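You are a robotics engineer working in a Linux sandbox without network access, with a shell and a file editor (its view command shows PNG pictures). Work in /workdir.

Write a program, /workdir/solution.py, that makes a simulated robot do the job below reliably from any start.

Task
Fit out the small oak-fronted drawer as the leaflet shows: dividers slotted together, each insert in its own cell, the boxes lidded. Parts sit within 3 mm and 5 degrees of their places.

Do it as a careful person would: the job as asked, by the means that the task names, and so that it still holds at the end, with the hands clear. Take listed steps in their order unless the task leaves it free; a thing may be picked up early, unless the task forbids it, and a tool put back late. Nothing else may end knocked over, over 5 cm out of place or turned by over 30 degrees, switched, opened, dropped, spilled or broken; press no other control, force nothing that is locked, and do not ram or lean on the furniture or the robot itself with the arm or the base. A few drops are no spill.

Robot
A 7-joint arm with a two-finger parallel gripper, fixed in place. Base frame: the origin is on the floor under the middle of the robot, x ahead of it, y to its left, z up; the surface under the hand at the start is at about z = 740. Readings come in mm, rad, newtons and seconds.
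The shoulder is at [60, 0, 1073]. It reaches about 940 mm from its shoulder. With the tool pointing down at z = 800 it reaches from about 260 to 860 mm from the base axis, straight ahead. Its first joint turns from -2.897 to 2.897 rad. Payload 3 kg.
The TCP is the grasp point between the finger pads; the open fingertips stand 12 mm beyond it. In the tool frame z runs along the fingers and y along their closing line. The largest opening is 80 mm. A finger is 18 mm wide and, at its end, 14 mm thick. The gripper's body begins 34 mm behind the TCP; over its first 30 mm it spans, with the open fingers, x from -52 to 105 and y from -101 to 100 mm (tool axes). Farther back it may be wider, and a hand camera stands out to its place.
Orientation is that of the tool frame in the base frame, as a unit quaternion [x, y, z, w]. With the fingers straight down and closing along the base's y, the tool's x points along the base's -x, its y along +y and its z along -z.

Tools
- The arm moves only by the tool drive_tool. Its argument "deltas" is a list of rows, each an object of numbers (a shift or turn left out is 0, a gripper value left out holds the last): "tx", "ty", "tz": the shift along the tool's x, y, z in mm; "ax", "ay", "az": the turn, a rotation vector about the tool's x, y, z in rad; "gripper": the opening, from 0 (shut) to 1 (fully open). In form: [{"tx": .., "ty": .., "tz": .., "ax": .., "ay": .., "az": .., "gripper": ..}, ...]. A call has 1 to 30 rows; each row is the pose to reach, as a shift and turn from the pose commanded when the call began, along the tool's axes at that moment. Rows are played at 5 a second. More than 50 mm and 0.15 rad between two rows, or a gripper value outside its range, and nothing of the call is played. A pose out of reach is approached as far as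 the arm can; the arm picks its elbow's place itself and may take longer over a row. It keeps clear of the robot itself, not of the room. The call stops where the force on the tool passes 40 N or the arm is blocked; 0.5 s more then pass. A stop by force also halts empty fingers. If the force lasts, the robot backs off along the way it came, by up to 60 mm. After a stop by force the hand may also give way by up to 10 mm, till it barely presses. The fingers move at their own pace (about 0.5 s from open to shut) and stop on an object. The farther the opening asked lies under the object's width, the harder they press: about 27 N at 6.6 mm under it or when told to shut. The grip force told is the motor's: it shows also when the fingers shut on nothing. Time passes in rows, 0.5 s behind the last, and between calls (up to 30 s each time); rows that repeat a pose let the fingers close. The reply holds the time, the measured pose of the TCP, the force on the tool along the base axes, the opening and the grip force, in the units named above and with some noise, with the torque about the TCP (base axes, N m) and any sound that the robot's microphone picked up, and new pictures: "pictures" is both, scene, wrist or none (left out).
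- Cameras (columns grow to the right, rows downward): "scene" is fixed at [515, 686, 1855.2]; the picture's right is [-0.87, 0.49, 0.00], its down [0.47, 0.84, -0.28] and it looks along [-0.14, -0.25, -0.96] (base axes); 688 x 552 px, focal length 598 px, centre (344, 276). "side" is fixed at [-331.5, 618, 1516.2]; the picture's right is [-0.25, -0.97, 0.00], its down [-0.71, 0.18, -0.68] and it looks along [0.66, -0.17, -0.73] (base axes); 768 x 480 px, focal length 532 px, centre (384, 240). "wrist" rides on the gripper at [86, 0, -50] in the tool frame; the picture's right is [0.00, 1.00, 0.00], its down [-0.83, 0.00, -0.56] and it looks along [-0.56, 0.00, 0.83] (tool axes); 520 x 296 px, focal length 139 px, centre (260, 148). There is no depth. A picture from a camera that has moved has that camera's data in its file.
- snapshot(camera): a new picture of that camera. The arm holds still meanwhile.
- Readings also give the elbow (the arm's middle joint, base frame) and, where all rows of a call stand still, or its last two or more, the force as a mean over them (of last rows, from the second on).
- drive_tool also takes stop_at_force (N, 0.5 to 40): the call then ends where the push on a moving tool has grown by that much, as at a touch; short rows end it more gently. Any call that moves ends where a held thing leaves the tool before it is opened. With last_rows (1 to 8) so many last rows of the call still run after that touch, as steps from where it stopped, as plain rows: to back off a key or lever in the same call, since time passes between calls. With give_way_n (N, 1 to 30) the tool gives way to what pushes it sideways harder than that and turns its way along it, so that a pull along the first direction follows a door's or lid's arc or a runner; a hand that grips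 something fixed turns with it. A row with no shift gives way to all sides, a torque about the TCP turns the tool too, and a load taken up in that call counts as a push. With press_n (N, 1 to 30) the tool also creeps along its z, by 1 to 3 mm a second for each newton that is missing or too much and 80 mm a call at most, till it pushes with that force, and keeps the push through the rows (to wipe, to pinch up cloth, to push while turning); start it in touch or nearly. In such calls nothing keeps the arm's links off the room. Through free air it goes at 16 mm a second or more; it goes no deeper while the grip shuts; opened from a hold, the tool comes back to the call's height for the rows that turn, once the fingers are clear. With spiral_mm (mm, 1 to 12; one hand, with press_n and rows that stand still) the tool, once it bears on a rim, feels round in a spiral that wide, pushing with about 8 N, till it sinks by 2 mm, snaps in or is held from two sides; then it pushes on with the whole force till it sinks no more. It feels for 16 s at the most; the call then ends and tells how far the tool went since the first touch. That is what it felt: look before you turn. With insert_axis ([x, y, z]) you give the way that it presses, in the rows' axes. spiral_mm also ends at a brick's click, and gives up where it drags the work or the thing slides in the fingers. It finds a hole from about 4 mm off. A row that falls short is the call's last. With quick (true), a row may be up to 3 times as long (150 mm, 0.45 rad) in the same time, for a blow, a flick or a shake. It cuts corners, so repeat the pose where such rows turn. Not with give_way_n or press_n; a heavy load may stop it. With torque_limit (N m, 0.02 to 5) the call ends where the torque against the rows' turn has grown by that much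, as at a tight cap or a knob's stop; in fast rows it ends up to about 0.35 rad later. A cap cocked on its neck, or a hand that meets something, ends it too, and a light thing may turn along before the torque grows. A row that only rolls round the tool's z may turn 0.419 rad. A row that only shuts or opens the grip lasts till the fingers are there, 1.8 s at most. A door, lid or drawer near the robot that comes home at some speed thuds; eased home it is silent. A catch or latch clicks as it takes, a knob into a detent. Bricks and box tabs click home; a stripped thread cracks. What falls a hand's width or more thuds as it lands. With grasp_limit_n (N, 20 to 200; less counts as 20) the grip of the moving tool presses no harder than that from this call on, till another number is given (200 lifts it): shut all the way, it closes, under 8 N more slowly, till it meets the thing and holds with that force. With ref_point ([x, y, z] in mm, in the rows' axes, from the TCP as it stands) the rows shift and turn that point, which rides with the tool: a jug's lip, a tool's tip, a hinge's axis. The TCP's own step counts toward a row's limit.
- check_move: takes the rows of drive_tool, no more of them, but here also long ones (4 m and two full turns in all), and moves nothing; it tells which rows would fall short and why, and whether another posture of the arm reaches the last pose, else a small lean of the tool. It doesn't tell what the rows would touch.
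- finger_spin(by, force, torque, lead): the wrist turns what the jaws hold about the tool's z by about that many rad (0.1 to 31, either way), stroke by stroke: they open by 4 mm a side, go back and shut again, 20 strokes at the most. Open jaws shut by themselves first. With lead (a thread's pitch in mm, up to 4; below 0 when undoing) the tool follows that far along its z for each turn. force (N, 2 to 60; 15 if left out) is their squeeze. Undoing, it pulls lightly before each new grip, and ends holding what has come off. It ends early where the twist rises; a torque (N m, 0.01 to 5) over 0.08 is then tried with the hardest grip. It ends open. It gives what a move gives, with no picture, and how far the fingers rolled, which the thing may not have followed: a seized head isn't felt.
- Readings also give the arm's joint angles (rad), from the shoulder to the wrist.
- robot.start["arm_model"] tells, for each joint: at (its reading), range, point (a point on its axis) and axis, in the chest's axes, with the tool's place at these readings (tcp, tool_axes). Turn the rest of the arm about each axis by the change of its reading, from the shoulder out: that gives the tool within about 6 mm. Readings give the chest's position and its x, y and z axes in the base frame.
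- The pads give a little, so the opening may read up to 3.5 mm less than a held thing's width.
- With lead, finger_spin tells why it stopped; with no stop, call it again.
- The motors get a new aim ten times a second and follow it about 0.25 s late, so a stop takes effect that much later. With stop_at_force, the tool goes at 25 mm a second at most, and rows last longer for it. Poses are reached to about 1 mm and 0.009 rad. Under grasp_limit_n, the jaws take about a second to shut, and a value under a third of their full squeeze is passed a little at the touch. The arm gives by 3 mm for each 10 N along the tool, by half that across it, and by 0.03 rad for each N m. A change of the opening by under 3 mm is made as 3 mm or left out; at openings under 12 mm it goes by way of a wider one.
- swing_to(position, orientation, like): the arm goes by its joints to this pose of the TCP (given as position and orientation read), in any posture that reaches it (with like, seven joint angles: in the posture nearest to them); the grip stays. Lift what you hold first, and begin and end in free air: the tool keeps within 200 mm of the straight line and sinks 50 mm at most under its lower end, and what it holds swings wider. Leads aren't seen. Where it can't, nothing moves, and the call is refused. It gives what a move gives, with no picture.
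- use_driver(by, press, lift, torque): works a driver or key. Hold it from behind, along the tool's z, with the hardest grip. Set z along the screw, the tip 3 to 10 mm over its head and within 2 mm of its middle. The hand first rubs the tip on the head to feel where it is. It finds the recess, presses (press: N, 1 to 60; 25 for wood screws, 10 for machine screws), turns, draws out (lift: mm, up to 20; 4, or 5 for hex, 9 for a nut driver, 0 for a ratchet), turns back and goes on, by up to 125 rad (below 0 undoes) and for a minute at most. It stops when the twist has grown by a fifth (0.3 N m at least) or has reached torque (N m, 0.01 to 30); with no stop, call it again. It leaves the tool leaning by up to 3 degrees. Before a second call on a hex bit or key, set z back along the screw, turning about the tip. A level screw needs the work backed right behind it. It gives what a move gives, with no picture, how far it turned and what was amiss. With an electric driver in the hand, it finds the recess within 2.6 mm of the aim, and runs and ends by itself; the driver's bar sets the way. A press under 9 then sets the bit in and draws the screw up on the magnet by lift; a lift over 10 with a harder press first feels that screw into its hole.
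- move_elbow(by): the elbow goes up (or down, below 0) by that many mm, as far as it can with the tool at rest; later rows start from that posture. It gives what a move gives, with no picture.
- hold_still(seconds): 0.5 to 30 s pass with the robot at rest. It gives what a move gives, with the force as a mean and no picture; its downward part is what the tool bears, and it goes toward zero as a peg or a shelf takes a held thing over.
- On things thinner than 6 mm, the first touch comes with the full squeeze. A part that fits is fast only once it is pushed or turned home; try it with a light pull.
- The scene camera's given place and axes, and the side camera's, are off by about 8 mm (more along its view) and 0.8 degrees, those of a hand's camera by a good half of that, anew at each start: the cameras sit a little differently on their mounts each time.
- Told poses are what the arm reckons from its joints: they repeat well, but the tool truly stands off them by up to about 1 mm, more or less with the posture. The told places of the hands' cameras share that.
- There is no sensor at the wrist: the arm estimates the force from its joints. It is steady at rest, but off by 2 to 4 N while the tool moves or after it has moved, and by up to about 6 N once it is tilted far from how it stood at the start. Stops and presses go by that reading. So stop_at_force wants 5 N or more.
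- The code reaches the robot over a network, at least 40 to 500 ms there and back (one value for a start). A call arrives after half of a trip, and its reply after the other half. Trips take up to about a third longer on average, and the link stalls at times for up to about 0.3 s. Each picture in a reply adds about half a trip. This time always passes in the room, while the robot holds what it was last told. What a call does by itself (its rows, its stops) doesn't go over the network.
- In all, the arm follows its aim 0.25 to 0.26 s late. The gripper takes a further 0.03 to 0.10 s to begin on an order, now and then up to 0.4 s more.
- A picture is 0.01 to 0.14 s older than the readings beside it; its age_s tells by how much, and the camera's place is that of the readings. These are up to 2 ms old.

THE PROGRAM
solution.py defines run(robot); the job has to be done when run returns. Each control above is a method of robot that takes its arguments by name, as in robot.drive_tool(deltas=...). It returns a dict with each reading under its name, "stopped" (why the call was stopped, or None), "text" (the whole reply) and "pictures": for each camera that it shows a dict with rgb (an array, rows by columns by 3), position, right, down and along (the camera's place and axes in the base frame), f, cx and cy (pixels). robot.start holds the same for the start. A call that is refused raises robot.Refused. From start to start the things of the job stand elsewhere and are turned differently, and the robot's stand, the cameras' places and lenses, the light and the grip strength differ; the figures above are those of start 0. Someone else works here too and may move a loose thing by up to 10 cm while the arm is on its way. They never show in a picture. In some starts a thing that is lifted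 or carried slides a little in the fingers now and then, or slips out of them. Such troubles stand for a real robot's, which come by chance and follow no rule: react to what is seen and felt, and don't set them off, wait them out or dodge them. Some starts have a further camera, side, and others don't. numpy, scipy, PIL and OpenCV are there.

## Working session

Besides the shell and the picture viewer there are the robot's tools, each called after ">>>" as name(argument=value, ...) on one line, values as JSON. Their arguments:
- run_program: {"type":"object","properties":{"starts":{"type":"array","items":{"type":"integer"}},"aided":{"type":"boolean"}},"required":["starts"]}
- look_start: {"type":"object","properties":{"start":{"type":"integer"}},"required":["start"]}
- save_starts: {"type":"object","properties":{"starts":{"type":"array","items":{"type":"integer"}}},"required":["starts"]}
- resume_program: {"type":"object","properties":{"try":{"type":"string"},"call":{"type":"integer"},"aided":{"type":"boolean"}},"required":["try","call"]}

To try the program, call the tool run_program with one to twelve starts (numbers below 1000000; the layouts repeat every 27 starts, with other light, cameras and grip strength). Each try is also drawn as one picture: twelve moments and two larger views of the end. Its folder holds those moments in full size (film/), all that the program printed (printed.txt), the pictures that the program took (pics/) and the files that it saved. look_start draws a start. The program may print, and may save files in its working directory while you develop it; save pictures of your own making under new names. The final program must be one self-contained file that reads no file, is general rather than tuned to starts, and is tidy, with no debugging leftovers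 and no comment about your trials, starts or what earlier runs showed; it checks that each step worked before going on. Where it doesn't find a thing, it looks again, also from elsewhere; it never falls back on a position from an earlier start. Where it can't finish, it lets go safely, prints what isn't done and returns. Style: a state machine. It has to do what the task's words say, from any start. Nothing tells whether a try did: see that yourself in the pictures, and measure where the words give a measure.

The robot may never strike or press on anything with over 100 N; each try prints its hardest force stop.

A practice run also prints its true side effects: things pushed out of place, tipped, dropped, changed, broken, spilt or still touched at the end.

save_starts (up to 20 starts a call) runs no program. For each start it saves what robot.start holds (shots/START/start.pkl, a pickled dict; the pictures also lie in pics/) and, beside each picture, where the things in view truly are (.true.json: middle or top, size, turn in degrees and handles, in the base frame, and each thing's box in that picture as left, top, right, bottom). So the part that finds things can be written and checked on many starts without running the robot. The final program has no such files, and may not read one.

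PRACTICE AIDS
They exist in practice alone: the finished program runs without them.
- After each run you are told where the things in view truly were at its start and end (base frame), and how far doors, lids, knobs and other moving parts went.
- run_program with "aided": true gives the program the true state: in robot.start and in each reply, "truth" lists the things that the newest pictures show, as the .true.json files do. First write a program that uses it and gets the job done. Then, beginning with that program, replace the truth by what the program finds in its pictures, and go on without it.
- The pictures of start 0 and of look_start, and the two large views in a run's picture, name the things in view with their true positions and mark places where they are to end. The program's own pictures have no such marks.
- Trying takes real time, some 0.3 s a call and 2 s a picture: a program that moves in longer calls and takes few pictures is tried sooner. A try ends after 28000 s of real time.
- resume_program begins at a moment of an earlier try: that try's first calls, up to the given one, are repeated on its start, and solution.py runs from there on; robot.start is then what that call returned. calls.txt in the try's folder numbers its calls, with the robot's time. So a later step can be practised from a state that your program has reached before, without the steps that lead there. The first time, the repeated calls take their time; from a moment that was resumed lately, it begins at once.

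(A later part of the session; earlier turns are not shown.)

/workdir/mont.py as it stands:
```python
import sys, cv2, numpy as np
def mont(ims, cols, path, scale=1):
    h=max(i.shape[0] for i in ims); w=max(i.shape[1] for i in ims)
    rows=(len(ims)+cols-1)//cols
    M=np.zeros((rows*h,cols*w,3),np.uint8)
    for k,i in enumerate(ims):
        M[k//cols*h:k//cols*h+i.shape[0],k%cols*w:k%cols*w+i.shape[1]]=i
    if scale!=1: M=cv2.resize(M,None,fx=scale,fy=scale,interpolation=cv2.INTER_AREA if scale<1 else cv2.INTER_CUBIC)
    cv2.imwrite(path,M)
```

View /workdir/v/sc0.png

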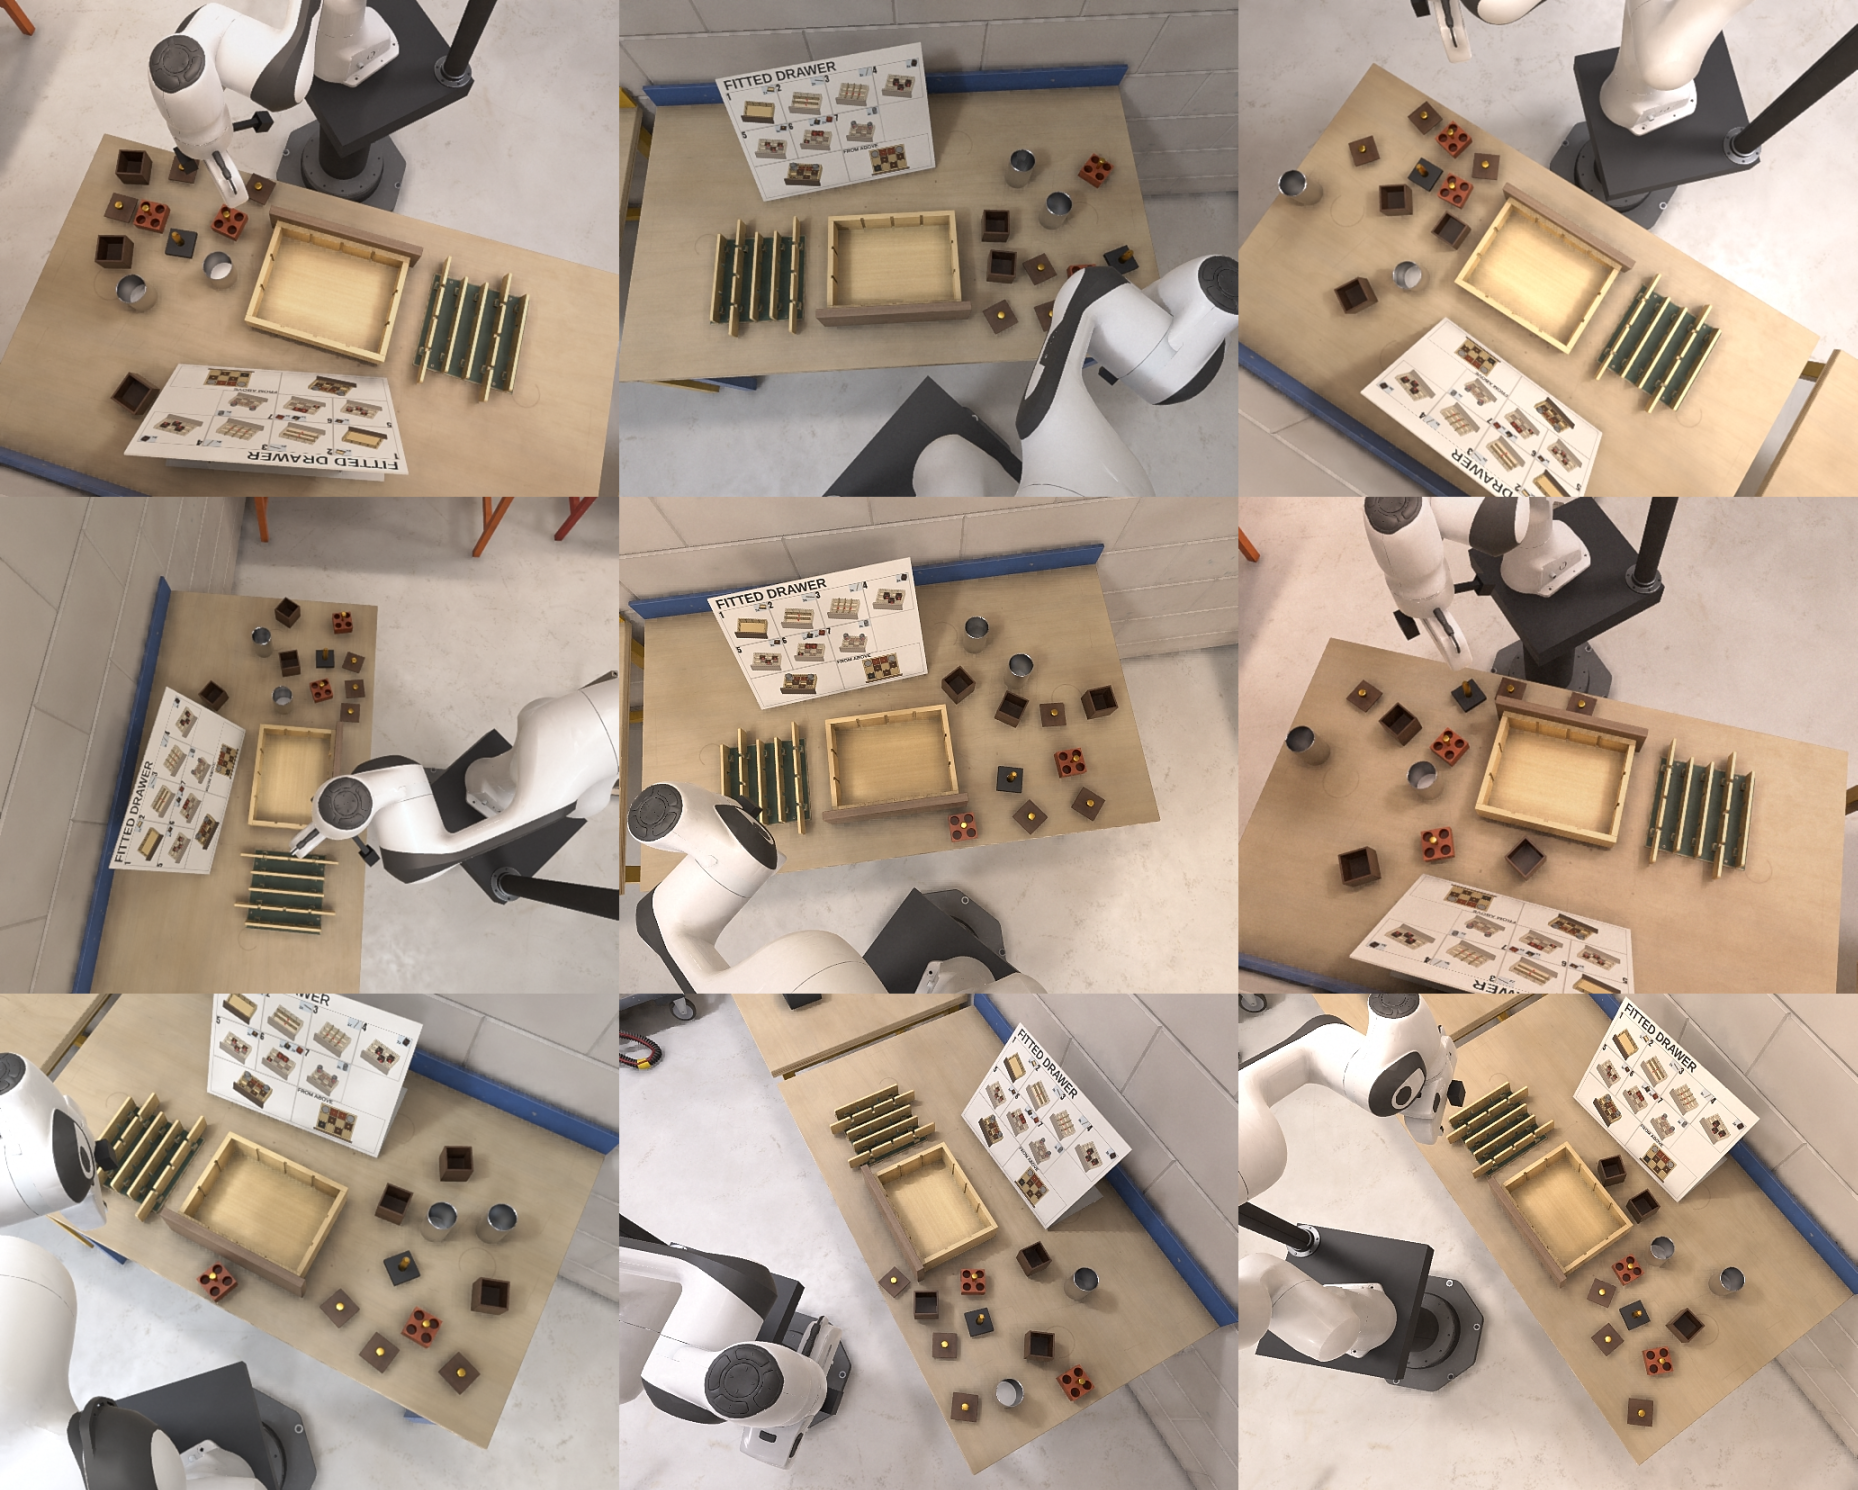

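View /workdir/v/sc9.png

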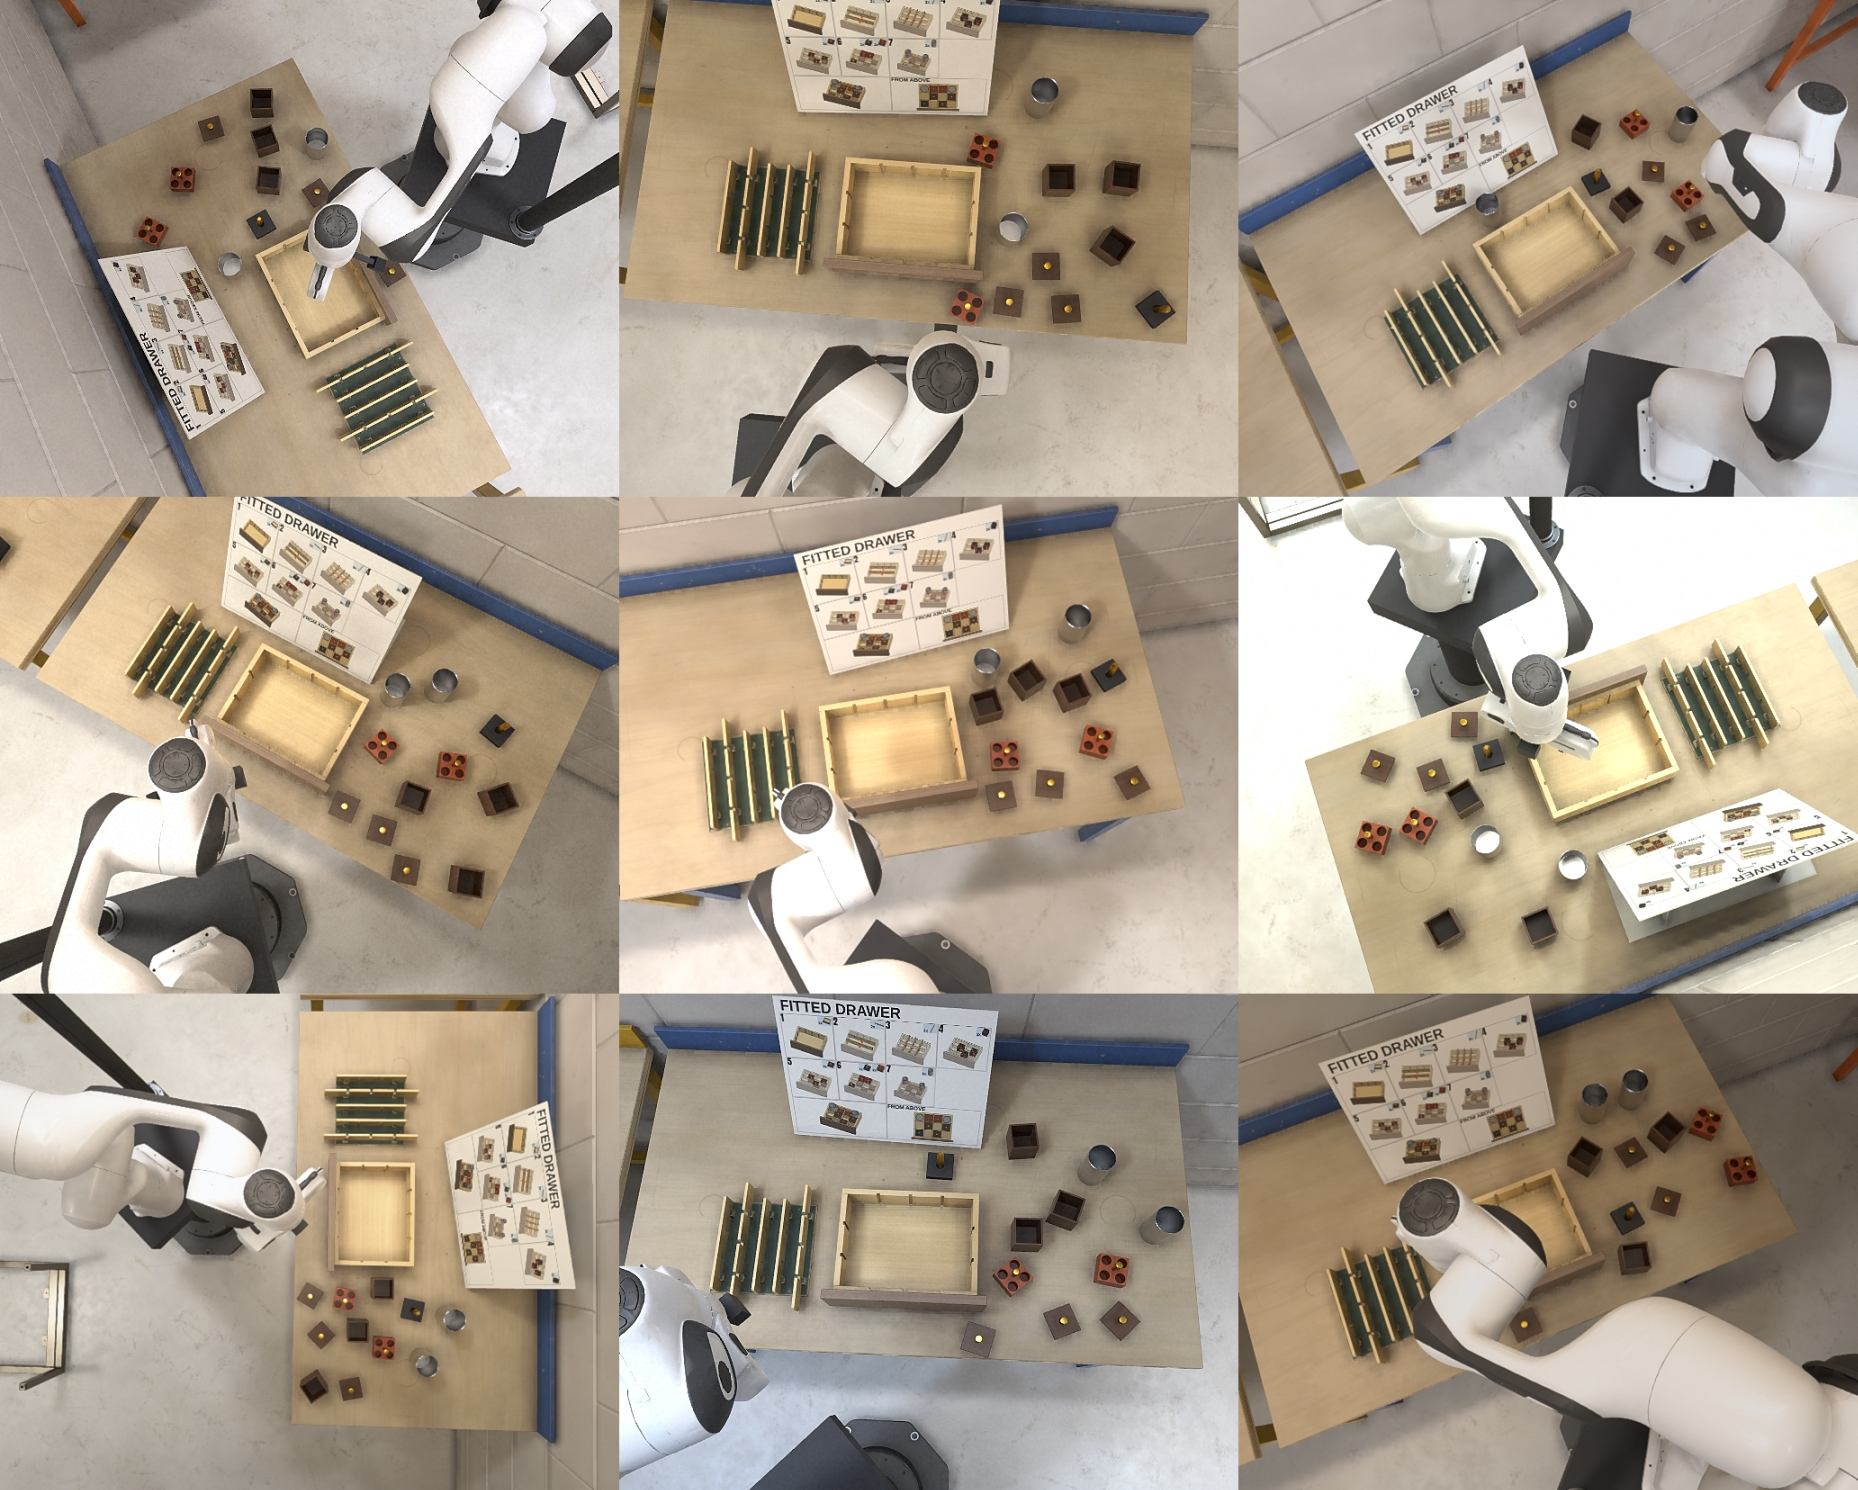

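View /workdir/v/sc18.png

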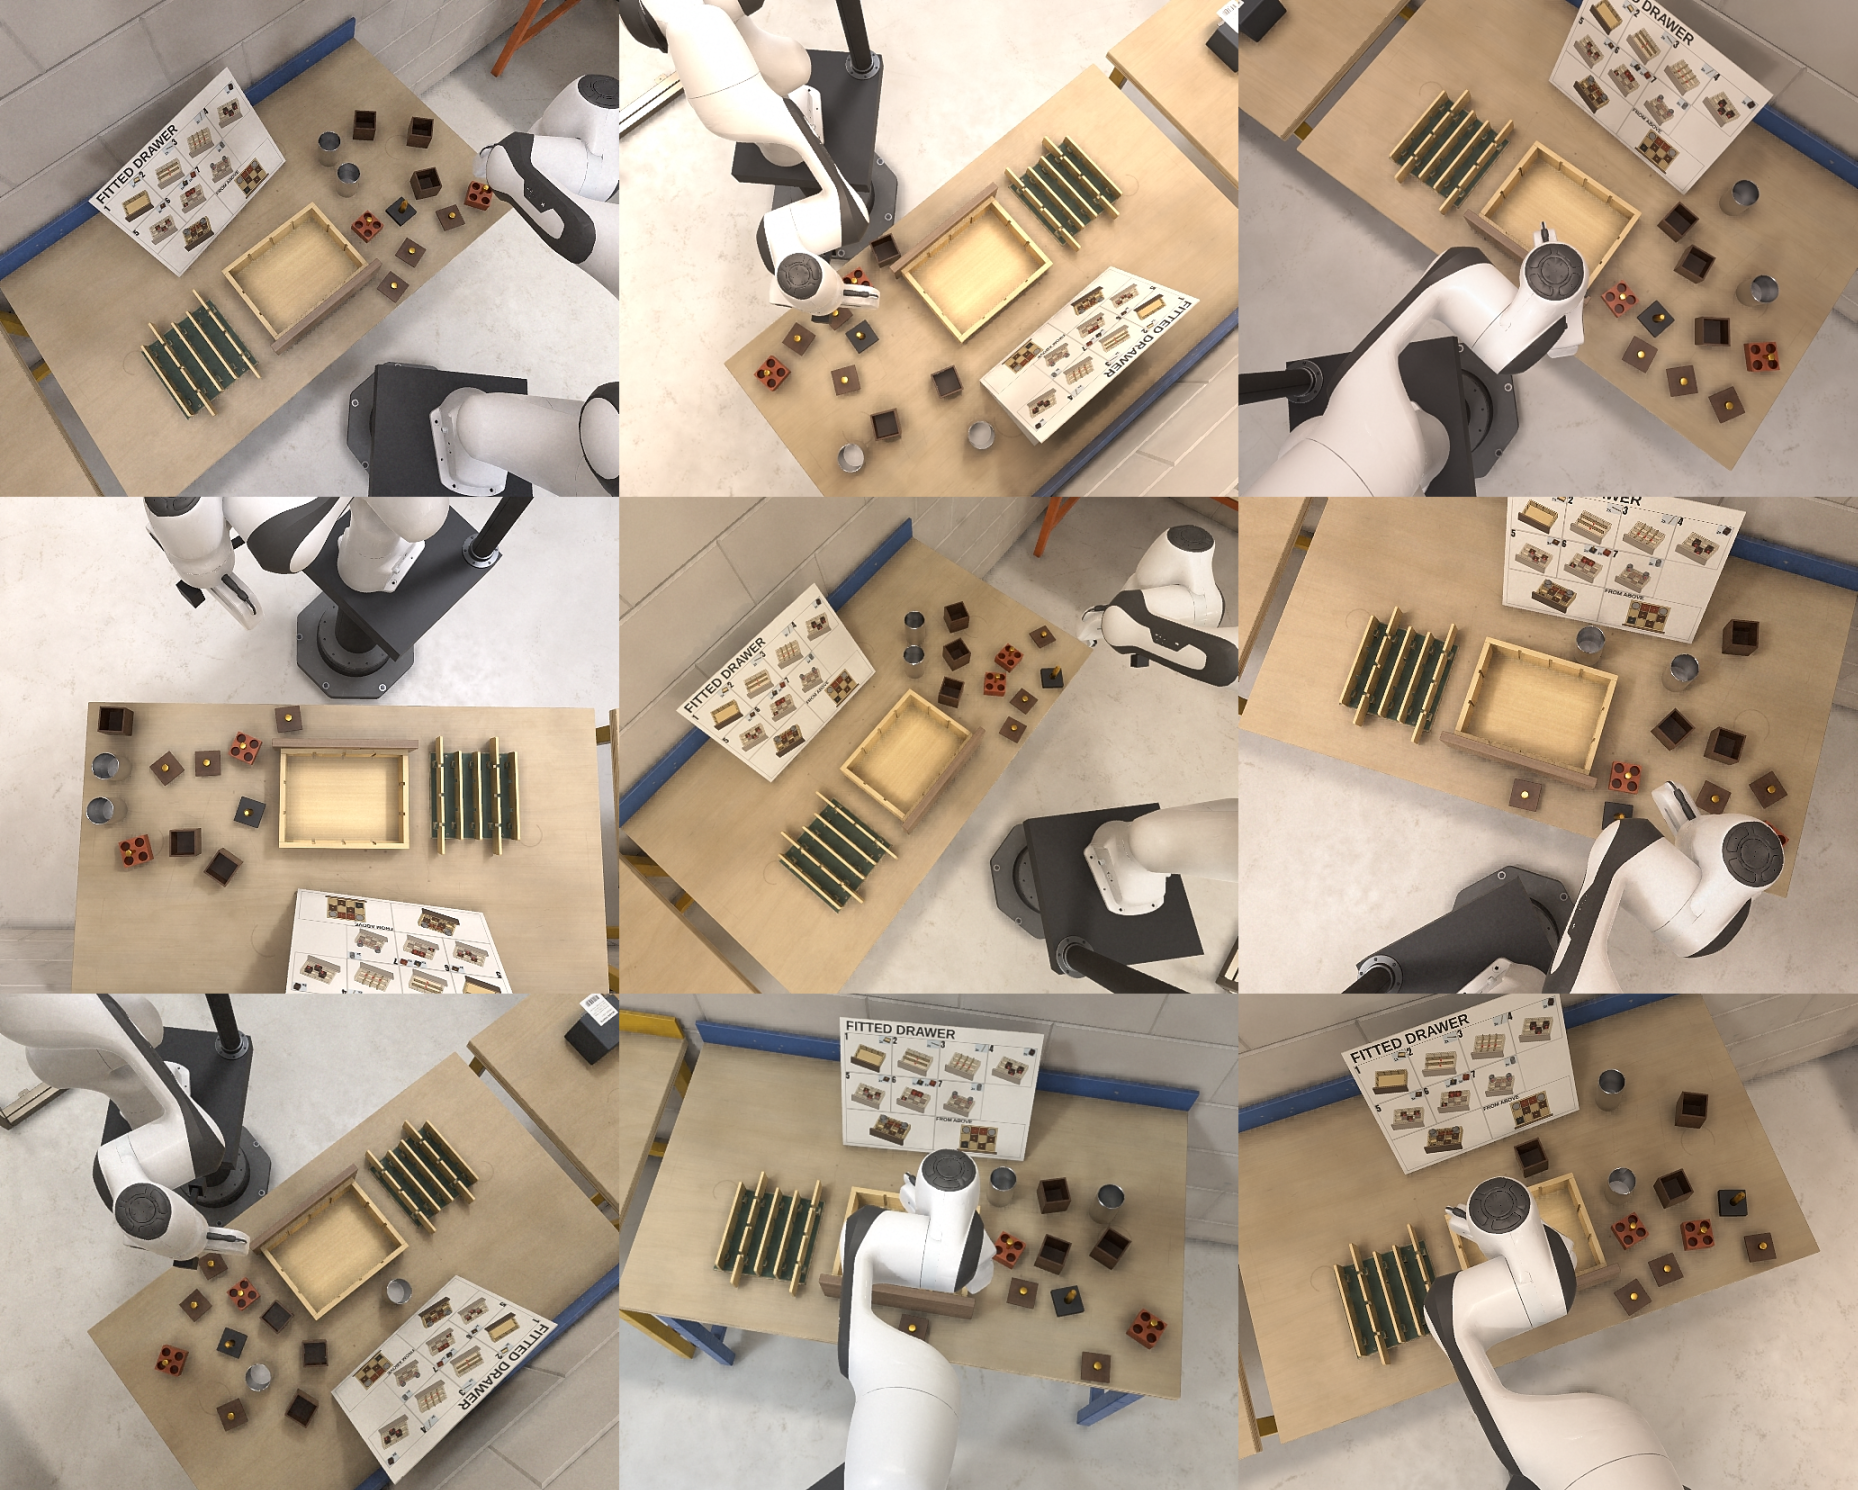

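```bash
cd /workdir; python3 -c "
import json,pickle,numpy as np
for s in range(40):
    d=pickle.load(open(f'shots/{s}/start.pkl','rb'))
    T={}
    for c in d['pictures']:
        for t in json.load(open(f'shots/{s}/pics/000_{c}.true.json'))['things']:
            T[(t['name'],tuple(t['centre']))]=t
    dv=[t for t in T.values() if 'divider' in t['name']]
    m=np.mean([t['centre'] for t in dv],0)
    a=np.radians(dv[0]['yaw']); n=np.array([-np.sin(a),np.cos(a),0])
    order=''.join(t['name'][0] for t in sorted(dv,key=lambda t:np.dot(t['centre'],n)))
    r=[np.hypot(*t['centre'][:2]) for t in T.values()]
    print(s,len(T),list(d['pictures']),d['position'],np.round(d['orientation'],2),'rack',m.round(),dv[0]['yaw'],order,'r',int(min(r)),int(max(r)),'ch',d['chest position'],'f',[p['f'] for p in d['pictures'].values()], set(t['name'] for t in T.values())-{'long divider','short divider','walnut box','walnut lid','steel brush cup','cherry lipstick block','black ring stand'})
" | cut -c1-260
```

```text
0 16 ['scene', 'wrist', 'side'] [453.3, 264.3, 1026.0] [-0.  1.  0.  0.] rack [138. 711. 766.] 45.0 lssls r 440 931 ch [0.0, -0.1, 1073.2] f [598.5, 138.6, 531.7] set()
1 16 ['scene', 'wrist', 'side'] [407.5, 0.9, 1038.2] [ 0.  1.  0. -0.] rack [ 67. 640. 766.] 45.0 lssls r 403 824 ch [0.1, -0.0, 1073.2] f [560.1, 138.6, 659.4] set()
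2 16 ['scene', 'wrist', 'side'] [407.8, -57.8, 1093.6] [ 0.  1. -0.  0.] rack [138. 569. 766.] 45.0 lssls r 432 826 ch [-0.0, -0.0, 1073.0] f [564.6, 138.6, 447.6] set()
3 16 ['scene', 'wrist', 'side'] [268.3, 445.5, 1071.9] [-0.  1. -0.  0.] rack [209. 640. 766.] 45.0 lssls r 508 901 ch [0.0, -0.1, 1073.2] f [432.2, 138.6, 501.4] set()
4 16 ['scene', 'wrist', 'side'] [74.9, 501.9, 1027.3] [-0.  1.  0.  0.] rack [138. 640. 766.] 45.0 lssls r 396 863 ch [-0.1, 0.0, 1073.0] f [536.0, 138.6, 439.5] set()
5 16 ['scene', 'wrist', 'side'] [377.8, 260.2, 1065.6] [0. 1. 0. 0.] rack [ 67. 711. 766.] 45.0 lssls r 380 845 ch [-0.0, 0.1, 1073.0] f [592.4, 138.6, 659.4] set()
6 16 ['scene', 'wrist', 'side'] [40.2, 519.4, 1040.1] [0. 1. 0. 0.] rack [ 67. 711. 766.] 45.0 lssls r 411 855 ch [0.2, 0.1, 1073.0] f [598.8, 138.6, 659.4] set()
7 16 ['scene', 'wrist', 'side'] [393.1, -10.6, 1097.2] [0. 1. 0. 0.] rack [209. 711. 766.] 45.0 lssls r 486 925 ch [-0.1, 0.1, 1072.9] f [495.7, 138.6, 659.4] set()
8 16 ['scene', 'wrist', 'side'] [238.1, 427.3, 1078.8] [ 0.  1. -0.  0.] rack [279. 569. 766.] 45.0 lssls r 612 951 ch [0.0, 0.0, 1072.9] f [496.3, 138.6, 457.9] set()
9 16 ['scene', 'wrist', 'side'] [288.2, 458.0, 1046.2] [0. 1. 0. 0.] rack [ 67. 711. 766.] 45.0 lssls r 425 895 ch [0.0, -0.2, 1073.0] f [652.4, 138.6, 490.4] set()
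10 16 ['scene', 'wrist', 'side'] [343.7, -187.2, 1043.2] [0. 1. 0. 0.] rack [600. 205. 766.] 0.0 lssls r 490 955 ch [-0.1, 0.0, 1073.0] f [595.7, 138.6, 466.8] set()
11 16 ['scene', 'wrist', 'side'] [494.0, -14.6, 1010.8] [0. 1. 0. 0.] rack [138. 569. 766.] 45.0 lssls r 445 807 ch [0.0, -0.0, 1073.1] f [524.1, 138.6, 501.1] set()
12 16 ['scene', 'wrist', 'side'] [192.9, 345.7, 1007.5] [-0.  1.  0.  0.] rack [138. 711. 766.] 45.0 lssls r 494 882 ch [0.1, -0.1, 1072.9] f [537.3, 138.6, 498.7] set()
13 16 ['scene', 'wrist', 'side'] [233.8, 334.7, 1017.0] [0. 1. 0. 0.] rack [244. 605. 766.] 45.0 lssls r 541 959 ch [-0.1, 0.1, 1073.1] f [758.3, 138.6, 440.6] set()
14 16 ['scene', 'wrist', 'side'] [380.5, 410.7, 1045.2] [0. 1. 0. 0.] rack [ 67. 711. 766.] 45.0 lssls r 404 860 ch [-0.0, 0.0, 1073.0] f [758.3, 138.6, 541.8] set()
15 16 ['scene', 'wrist', 'side'] [405.8, 220.9, 1080.2] [ 0.  1. -0.  0.] rack [315. 605. 766.] 45.0 lssls r 589 951 ch [-0.1, 0.1, 1073.1] f [459.0, 138.6, 659.4] set()
16 16 ['scene', 'wrist', 'side'] [180.5, 362.5, 1087.0] [0. 1. 0. 0.] rack [279. 569. 766.] 45.0 lssls r 494 937 ch [-0.1, 0.1, 1073.2] f [589.4, 138.6, 659.4] set()
17 16 ['scene', 'wrist', 'side'] [171.5, 507.7, 1042.4] [0. 1. 0. 0.] rack [ 67. 711. 766.] 45.0 lssls r 428 818 ch [0.0, 0.2, 1072.9] f [566.6, 138.6, 567.0] set()
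18 16 ['scene', 'wrist', 'side'] [518.1, -0.5, 1027.4] [0. 1. 0. 0.] rack [138. 640. 766.] 45.0 lssls r 399 842 ch [-0.1, -0.0, 1072.9] f [494.2, 138.6, 508.9] set()
19 16 ['scene', 'wrist', 'side'] [487.7, 209.8, 1016.7] [-0.  1.  0.  0.] rack [138. 711. 766.] 45.0 lssls r 435 908 ch [0.1, 0.0, 1073.0] f [686.8, 138.6, 443.8] set()
20 16 ['scene', 'wrist', 'side'] [384.5, 241.5, 1006.0] [0. 1. 0. 0.] rack [209. 640. 766.] 45.0 lssls r 567 925 ch [-0.0, -0.0, 1073.0] f [570.9, 138.6, 462.3] set()
21 16 ['scene', 'wrist', 'side'] [429.5, -42.0, 1109.8] [0. 1. 0. 0.] rack [279. 569. 766.] 45.0 lssls r 483 924 ch [-0.1, -0.2, 1073.0] f [555.1, 138.6, 651.1] set()
22 16 ['scene', 'wrist', 'side'] [495.3, 22.5, 1021.1] [0. 1. 0. 0.] rack [138. 711. 766.] 45.0 lssls r 457 859 ch [-0.0, 0.1, 1073.0] f [456.3, 138.6, 659.4] set()
23 16 ['scene', 'wrist', 'side'] [446.5, 150.9, 1001.9] [ 0.  1. -0. -0.] rack [138. 711. 766.] 45.0 lssls r 439 924 ch [-0.1, 0.2, 1073.1] f [598.8, 138.6, 659.4] set()
24 16 ['scene', 'wrist', 'side'] [416.0, 241.4, 1032.8] [0. 1. 0. 0.] rack [138. 711. 766.] 45.0 lssls r 478 876 ch [-0.0, -0.2, 1072.9] f [496.2, 138.6, 641.5] set()
25 16 ['scene', 'wrist', 'side'] [409.9, 359.7, 1089.4] [-0.  1. -0. -0.] rack [209. 711. 766.] 45.0 lssls r 489 903 ch [0.1, 0.1, 1072.9] f [758.3, 138.6, 445.6] set()
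26 16 ['scene', 'wrist', 'side'] [403.1, 373.3, 1029.0] [0. 1. 0. 0.] rack [244. 605. 766.] 45.0 lssls r 488 939 ch [0.0, -0.1, 1073.1] f [594.8, 138.6, 659.4] set()
27 16 ['scene', 'wrist', 'side'] [331.9, 450.4, 1098.2] [0. 1. 0. 0.] rack [138. 711. 766.] 45.0 lssls r 440 931 ch [-0.0, -0.0, 1072.8] f [600.2, 138.6, 487.8] set()
28 16 ['scene', 'wrist', 'side'] [232.3, 450.2, 1012.6] [0. 1. 0. 0.] rack [ 67. 640. 766.] 45.0 lssls r 403 824 ch [0.0, 0.1, 1072.8] f [546.9, 138.6, 659.4] set()
29 16 ['scene', 'wrist', 'side'] [456.7, 14.2, 1052.7] [0. 1. 0. 0.] rack [138. 569. 766.] 45.0 lssls r 432 826 ch [0.0, 0.2, 1072.9] f [591.1, 138.6, 442.6] set()
30 16 ['scene', 'wrist', 'side'] [204.7, 494.8, 1090.3] [0. 1. 0. 0.] rack [209. 640. 766.] 45.0 lssls r 508 901 ch [-0.2, -0.1, 1073.0] f [502.9, 138.6, 659.4] set()
31 16 ['scene', 'wrist', 'side'] [184.3, 386.0, 1065.0] [0. 1. 0. 0.] rack [138. 640. 766.] 45.0 lssls r 396 863 ch [0.0, 0.2, 1073.0] f [545.8, 138.6, 659.4] set()
32 16 ['scene', 'wrist', 'side'] [159.9, 342.0, 1032.4] [0. 1. 0. 0.] rack [ 67. 711. 766.] 45.0 lssls r 380 845 ch [-0.0, -0.0, 1072.9] f [572.5, 138.6, 483.1] set()
33 16 ['scene', 'wrist', 'side'] [437.2, 210.0, 1079.6] [0. 1. 0. 0.] rack [ 67. 711. 766.] 45.0 lssls r 411 855 ch [-0.0, 0.0, 1073.0] f [559.9, 138.6, 596.4] set()
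34 16 ['scene', 'wrist', 'side'] [532.2, 160.9, 1014.0] [-0.  1. -0. -0.] rack [209. 711. 766.] 45.0 lssls r 486 925 ch [0.2, 0.1, 1072.9] f [578.7, 138.6, 472.3] set()
35 16 ['scene', 'wrist', 'side'] [516.4, -58.0, 1048.8] [0. 1. 0. 0.] rack [279. 569. 766.] 45.0 lssls r 612 951 ch [-0.0, -0.1, 1072.9] f [612.1, 138.6, 575.4] set()
36 16 ['scene', 'wrist', 'side'] [415.7, 313.5, 1068.8] [ 0.  1.  0. -0.] rack [ 67. 711. 766.] 45.0 lssls r 425 895 ch [0.1, 0.0, 1073.1] f [544.3, 138.6, 444.9] set()
37 16 ['scene', 'wrist', 'side'] [166.7, -370.6, 1064.7] [ 0.  1. -0.  0.] rack [600. 205. 766.] 0.0 lssls r 490 955 ch [-0.2, 0.1, 1073.1] f [578.6, 138.6, 659.4] set()
38 16 ['scene', 'wrist', 'side'] [166.3, 377.9, 1074.0] [0. 1. 0. 0.] rack [138. 569. 766.] 45.0 lssls r 445 807 ch [0.2, 0.1, 1072.9] f [729.0, 138.6, 463.3] set()
39 16 ['scene', 'wrist', 'side'] [487.6, 253.2, 1057.8] [-0.  1.  0.  0.] rack [138. 711. 766.] 45.0 lssls r 494 882 ch [0.1, -0.1, 1072.9] f [560.6, 138.6, 544.9] set()
```

>>> look_start(start=16)

```text
t: 0.0
position: [180.5, 362.5, 1087.0]
orientation: [0.0, 1.0, 0.0, 0.0]
contact_force: [0.0, 0.0, 0.0]
ft_torque: [0.0, 0.0, 0.0]
finger_gap: 79.9
grip_force: 0.0
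joint angles: [1.227, -0.527, 0.021, 2.55, 0.012, 1.119, 1.239]
elbow: [28.9, -81.9, 1387.9]
chest position: [-0.1, 0.1, 1073.2]
chest axes: [[1.0, -0.0002, 0.0], [0.0002, 1.0, 0.0], [0.0, 0.0, 1.0]]
pictures: runs/003_start16/pics/000_scene.png, runs/003_start16/pics/000_wrist.png, runs/003_start16/pics/000_side.png
```

View /workdir/runs/003_start16/pics/000_scene.png

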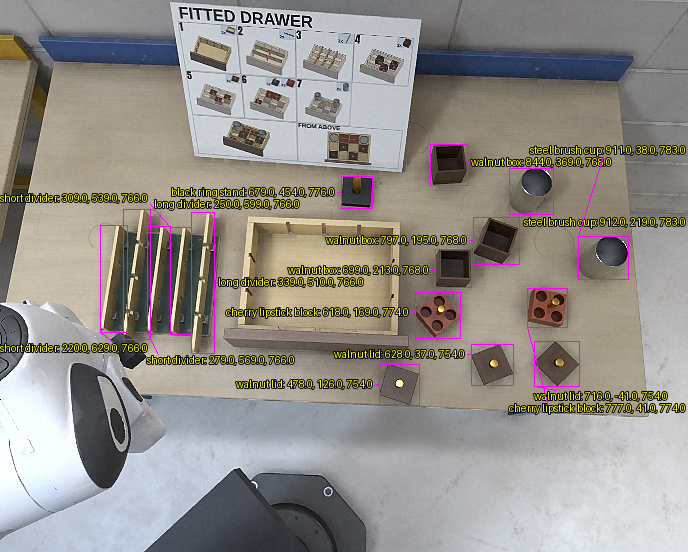

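```bash
cd /workdir; python3 -c "
from mont import *
ims=[cv2.imread(f'shots/{s}/pics/000_side.png') for s in range(1,13)]
mont(ims,3,f'v/side.png',0.8)
"
```

```text
(no output)
```

View /workdir/v/side.png

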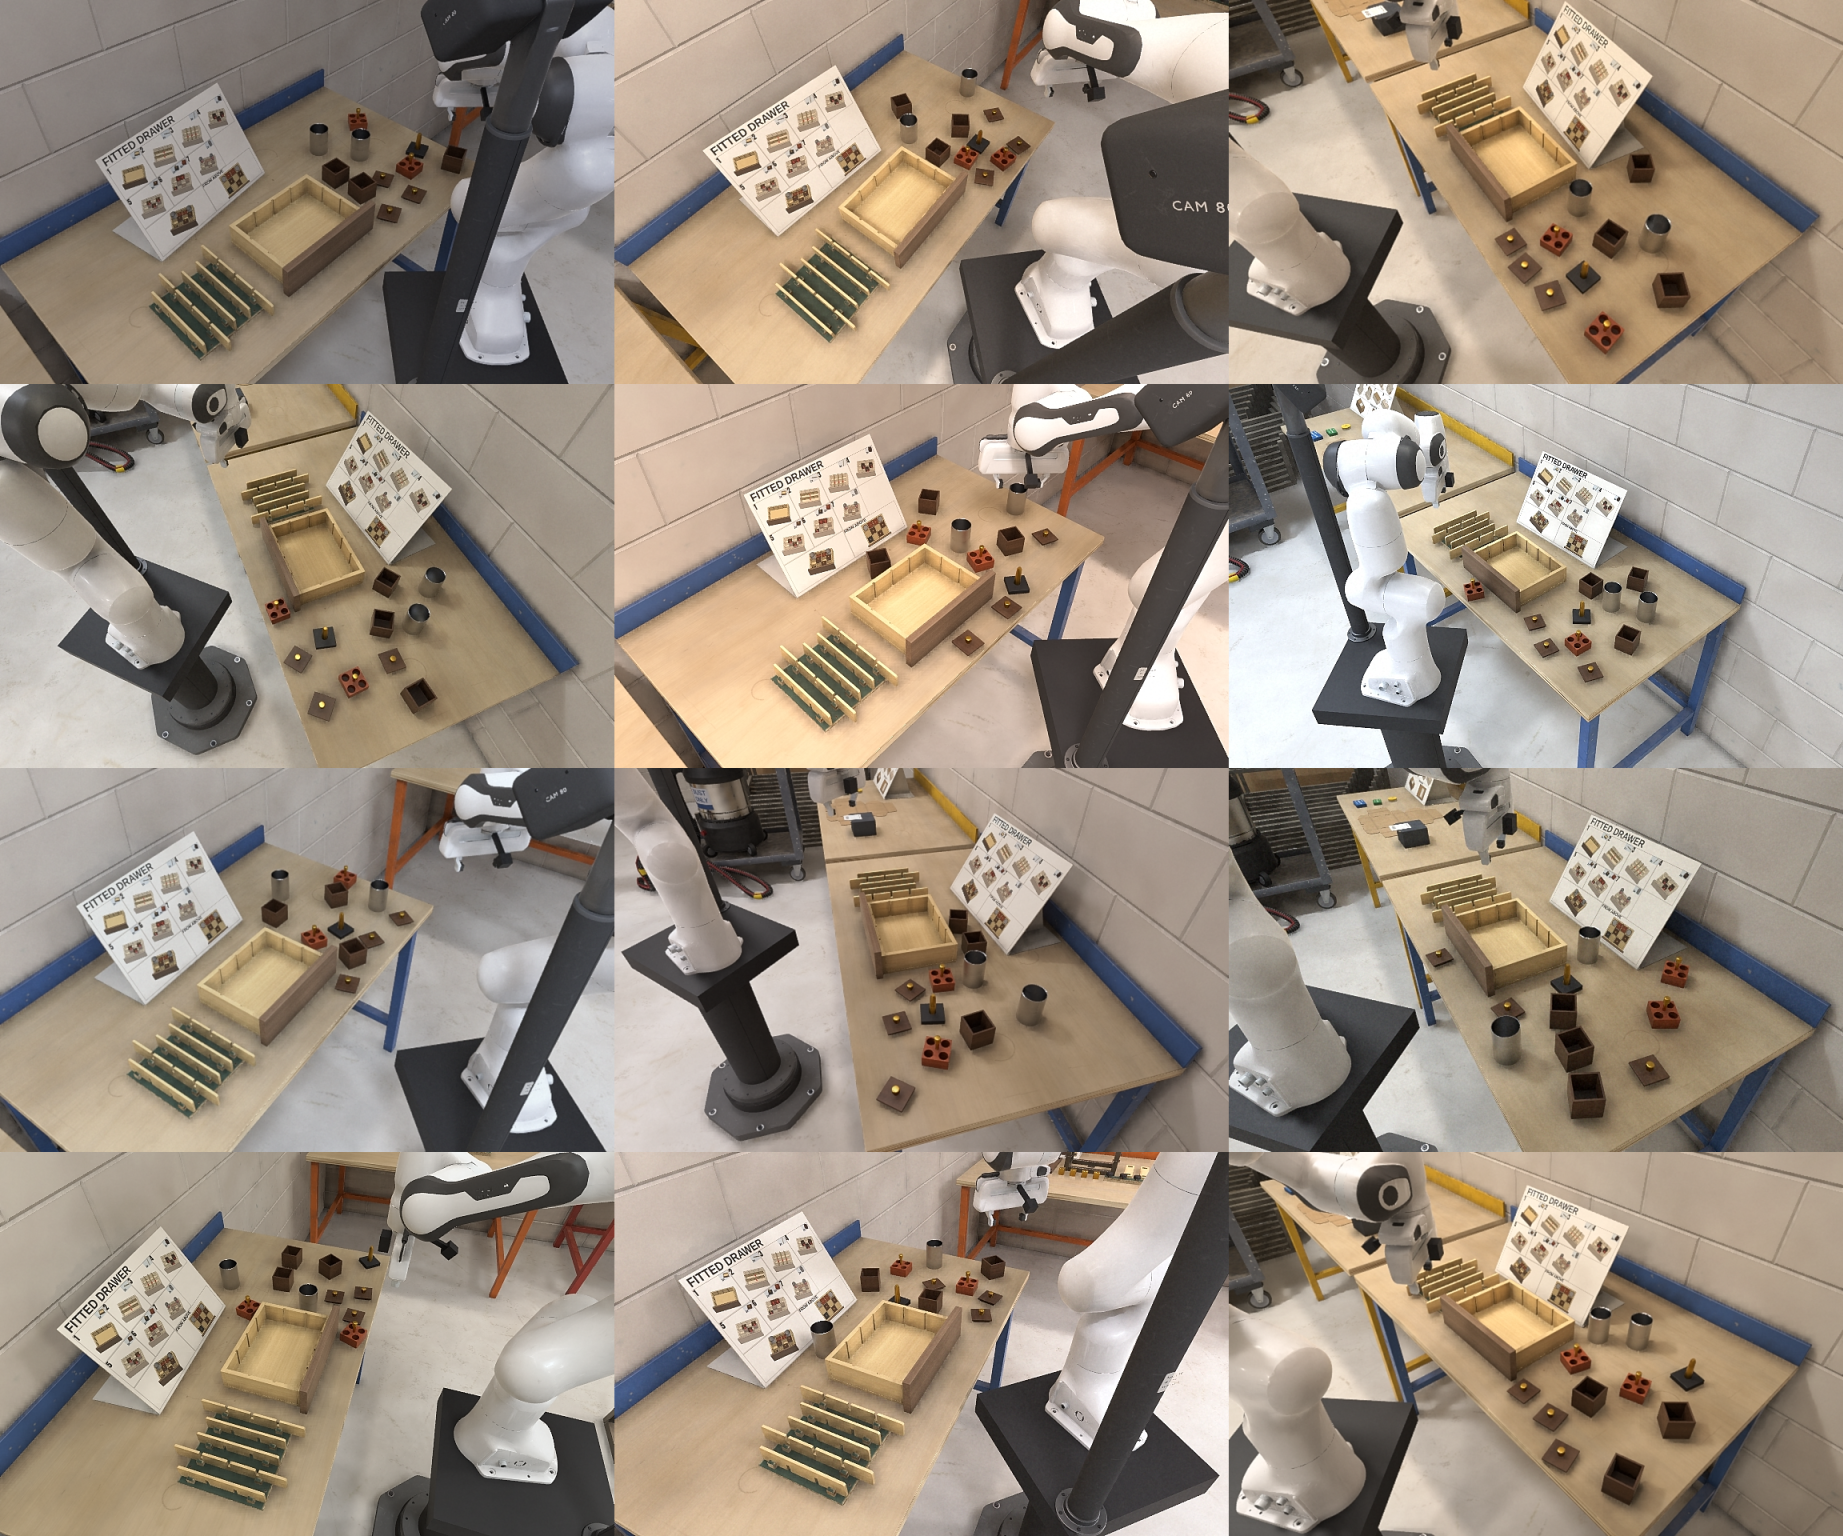

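```bash
cd /workdir; cat > geo.py <<'E'
import numpy as np, pickle, json, cv2
def load(s):
    return pickle.load(open(f'/workdir/shots/{s}/start.pkl','rb'))
def ray(p,u,v):
    d=np.array(p['along'])+(u-p['cx'])/p['f']*np.array(p['right'])+(v-p['cy'])/p['f']*np.array(p['down'])
    return np.array(p['position']),d/np.linalg.norm(d)
def hit(p,u,v,z):
    o,d=ray(p,u,v); return o+d*(z-o[2])/d[2]
def tri(obs):
    A=np.zeros((3,3));b=np.zeros(3)
    for p,u,v in obs:
        o,d=ray(p,u,v);M=np.eye(3)-np.outer(d,d);A+=M;b+=M@o
    return np.linalg.solve(A,b)
def proj(p,X):
    X=np.asarray(X,float)-p['position']
    z=X@p['along']
    return np.stack([p['cx']+p['f']*(X@p['right'])/z,p['cy']+p['f']*(X@p['down'])/z],-1)
def truth(s):
    T={}
    for c in ['scene','side','wrist']:
        try:
            for t in json.load(open(f'/workdir/shots/{s}/pics/000_{c}.true.json'))['things']:
                T[(t['name'],tuple(t['centre']))]=t
        except FileNotFoundError: pass
    return list(T.values())
E
python3 -c "
from geo import *
d=load(0);P=d['pictures'];sc,si=P['scene'],P['side']
print('BL',hit(sc,427,420,740),hit(si,246,273,740))
print('BR',hit(sc,199,404,740))
print('TL',tri([(sc,454,526),(si,127,145)]))
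print('TR',tri([(sc,138,505),(si,253,27)]))
print('drawer BL',tri([(sc,431,405),(si,257,248)]))
print('drawer BR',tri([(sc,272,364),(si,346,167)]))
print('drawer FL',tri([(sc,467,280),(si,365,298)]))
"
```

```text
BL [356.49524355 711.04855671 740.        ] [355.66249788 712.52431646 740.        ]
BR [705.21547539 483.31516211 740.        ]
TL [ 433.74251138  841.01984986 1004.72426081]
TR [ 785.08710147  613.85564594 1011.69515338]
drawer BL [347.77326083 686.02419975 809.64543851]
drawer BR [553.38596302 484.7381955  791.96541429]
drawer FL [178.46968771 527.80355932 825.75151022]
```

```bash
cd /workdir; cat > xlib.py <<'E'
import numpy as np, pickle
from scipy.spatial.transform import Rotation as Rot
class Arm:
    def __init__(s,robot):
        s.r=robot; s.last=robot.start; s.sync(); s.log=[]
    def meas(s):
        return np.array(s.last['position'],float),Rot.from_quat(s.last['orientation']).as_matrix()
    def sync(s):
        s.p,s.R=s.meas()
    def go(s,p,R=None,g=None,step=45,hold=1,tag='',**kw):
        p=np.array(p,float); R=s.R if R is None else R
        d=s.R.T@(p-s.p); w=Rot.from_matrix(s.R.T@R).as_rotvec()
        n=int(max(1,np.ceil(np.linalg.norm(d)/step),np.ceil(np.linalg.norm(w)/0.14)))
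        if n+hold>30:
            s.go(s.p+s.R@d/2,s.R@Rot.from_rotvec(w/2).as_matrix(),g,step,0); return s.go(p,R,g,step,hold,tag,**kw)
        rows=[]
        for k in list(range(1,n+1))+[n]*hold:
            a=k/n; row=dict(zip(['tx','ty','tz','ax','ay','az'],map(float,np.r_[d*a,w*a])))
            if g is not None: row['gripper']=g
            rows.append(row)
        s.last=s.r.drive_tool(deltas=rows,**kw); s.p,s.R=p,R
        mp,mR=s.meas()
        print(tag,'t',s.last['t'],'to',p.round(1),'err',(mp-p).round(1),Rot.from_matrix(mR@R.T).as_rotvec().round(4),'F',s.last['contact_force'],'T',s.last['ft_torque'],'gap',s.last['finger_gap'],s.last['grip_force'],s.last['stopped'],'q',s.last['joint angles'])
        if s.last['stopped']: print(s.last['text']); s.sync()
        s.log.append((tag,s.last))
        return s.last
    def save(s):
        pickle.dump([(t,dict(l)) for t,l in s.log],open('log.pkl','wb'))
def down(yaw,tilt=0.0):
    """tool -x points along yaw (deg); tilt (deg) leans the fingers toward -x"""
    R=Rot.from_euler('z',yaw,degrees=True).as_matrix()@np.diag([-1.,1,-1])
    return R@Rot.from_euler('y',-tilt,degrees=True).as_matrix()
CAM=np.array([86,0,-50.])
E
cat xlib.py > solution.py; cat >> solution.py <<'E'
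def run(robot):
    a=Arm(robot)
    BL=np.array([356,712,740.]);ex=np.array([.837,-.547,0]);eu=np.array([78,130,268.])/308;n=np.cross(ex,eu)
    R=down(56.8,26.7)
    for v in [215,140,60]:
        for u in ([60,160,260,360] if v!=140 else [360,260,160,60]):
            c=BL+ex*u+eu*v+n*140
            a.go(c-R@CAM,R,pictures='wrist',tag='leaf')
    R=down(45)
    a.go([380,480,980],R,pictures='both')
    a.go([385,500,880],R,pictures='wrist')
    a.go([385,500,860],down(45,-34),pictures='wrist')
    a.go([385,500,900],down(-45),pictures='wrist')
    a.go([138,711,900],down(45),pictures='both')
    a.go([138,711,830],down(45),pictures='wrist')
    a.go([138,711,840],down(135),pictures='wrist')
    a.go([90,759,840],down(135),pictures='wrist')
    a.go([200,649,860],down(135,15),pictures='wrist')
    a.go([200,649,930],down(45),pictures='wrist')
    a.go([380,222,930],down(36),pictures='wrist')
    a.go([380,222,850],down(36),pictures='wrist')
    a.go([471,264,870],down(36),pictures='wrist')
    a.go([584,254,870],down(52),pictures='wrist')
    a.go([600,53,870],down(58),pictures='wrist')
    a.go([534,360,890],down(36),pictures='wrist')
    a.save()
E
```

```text
(no output)
```

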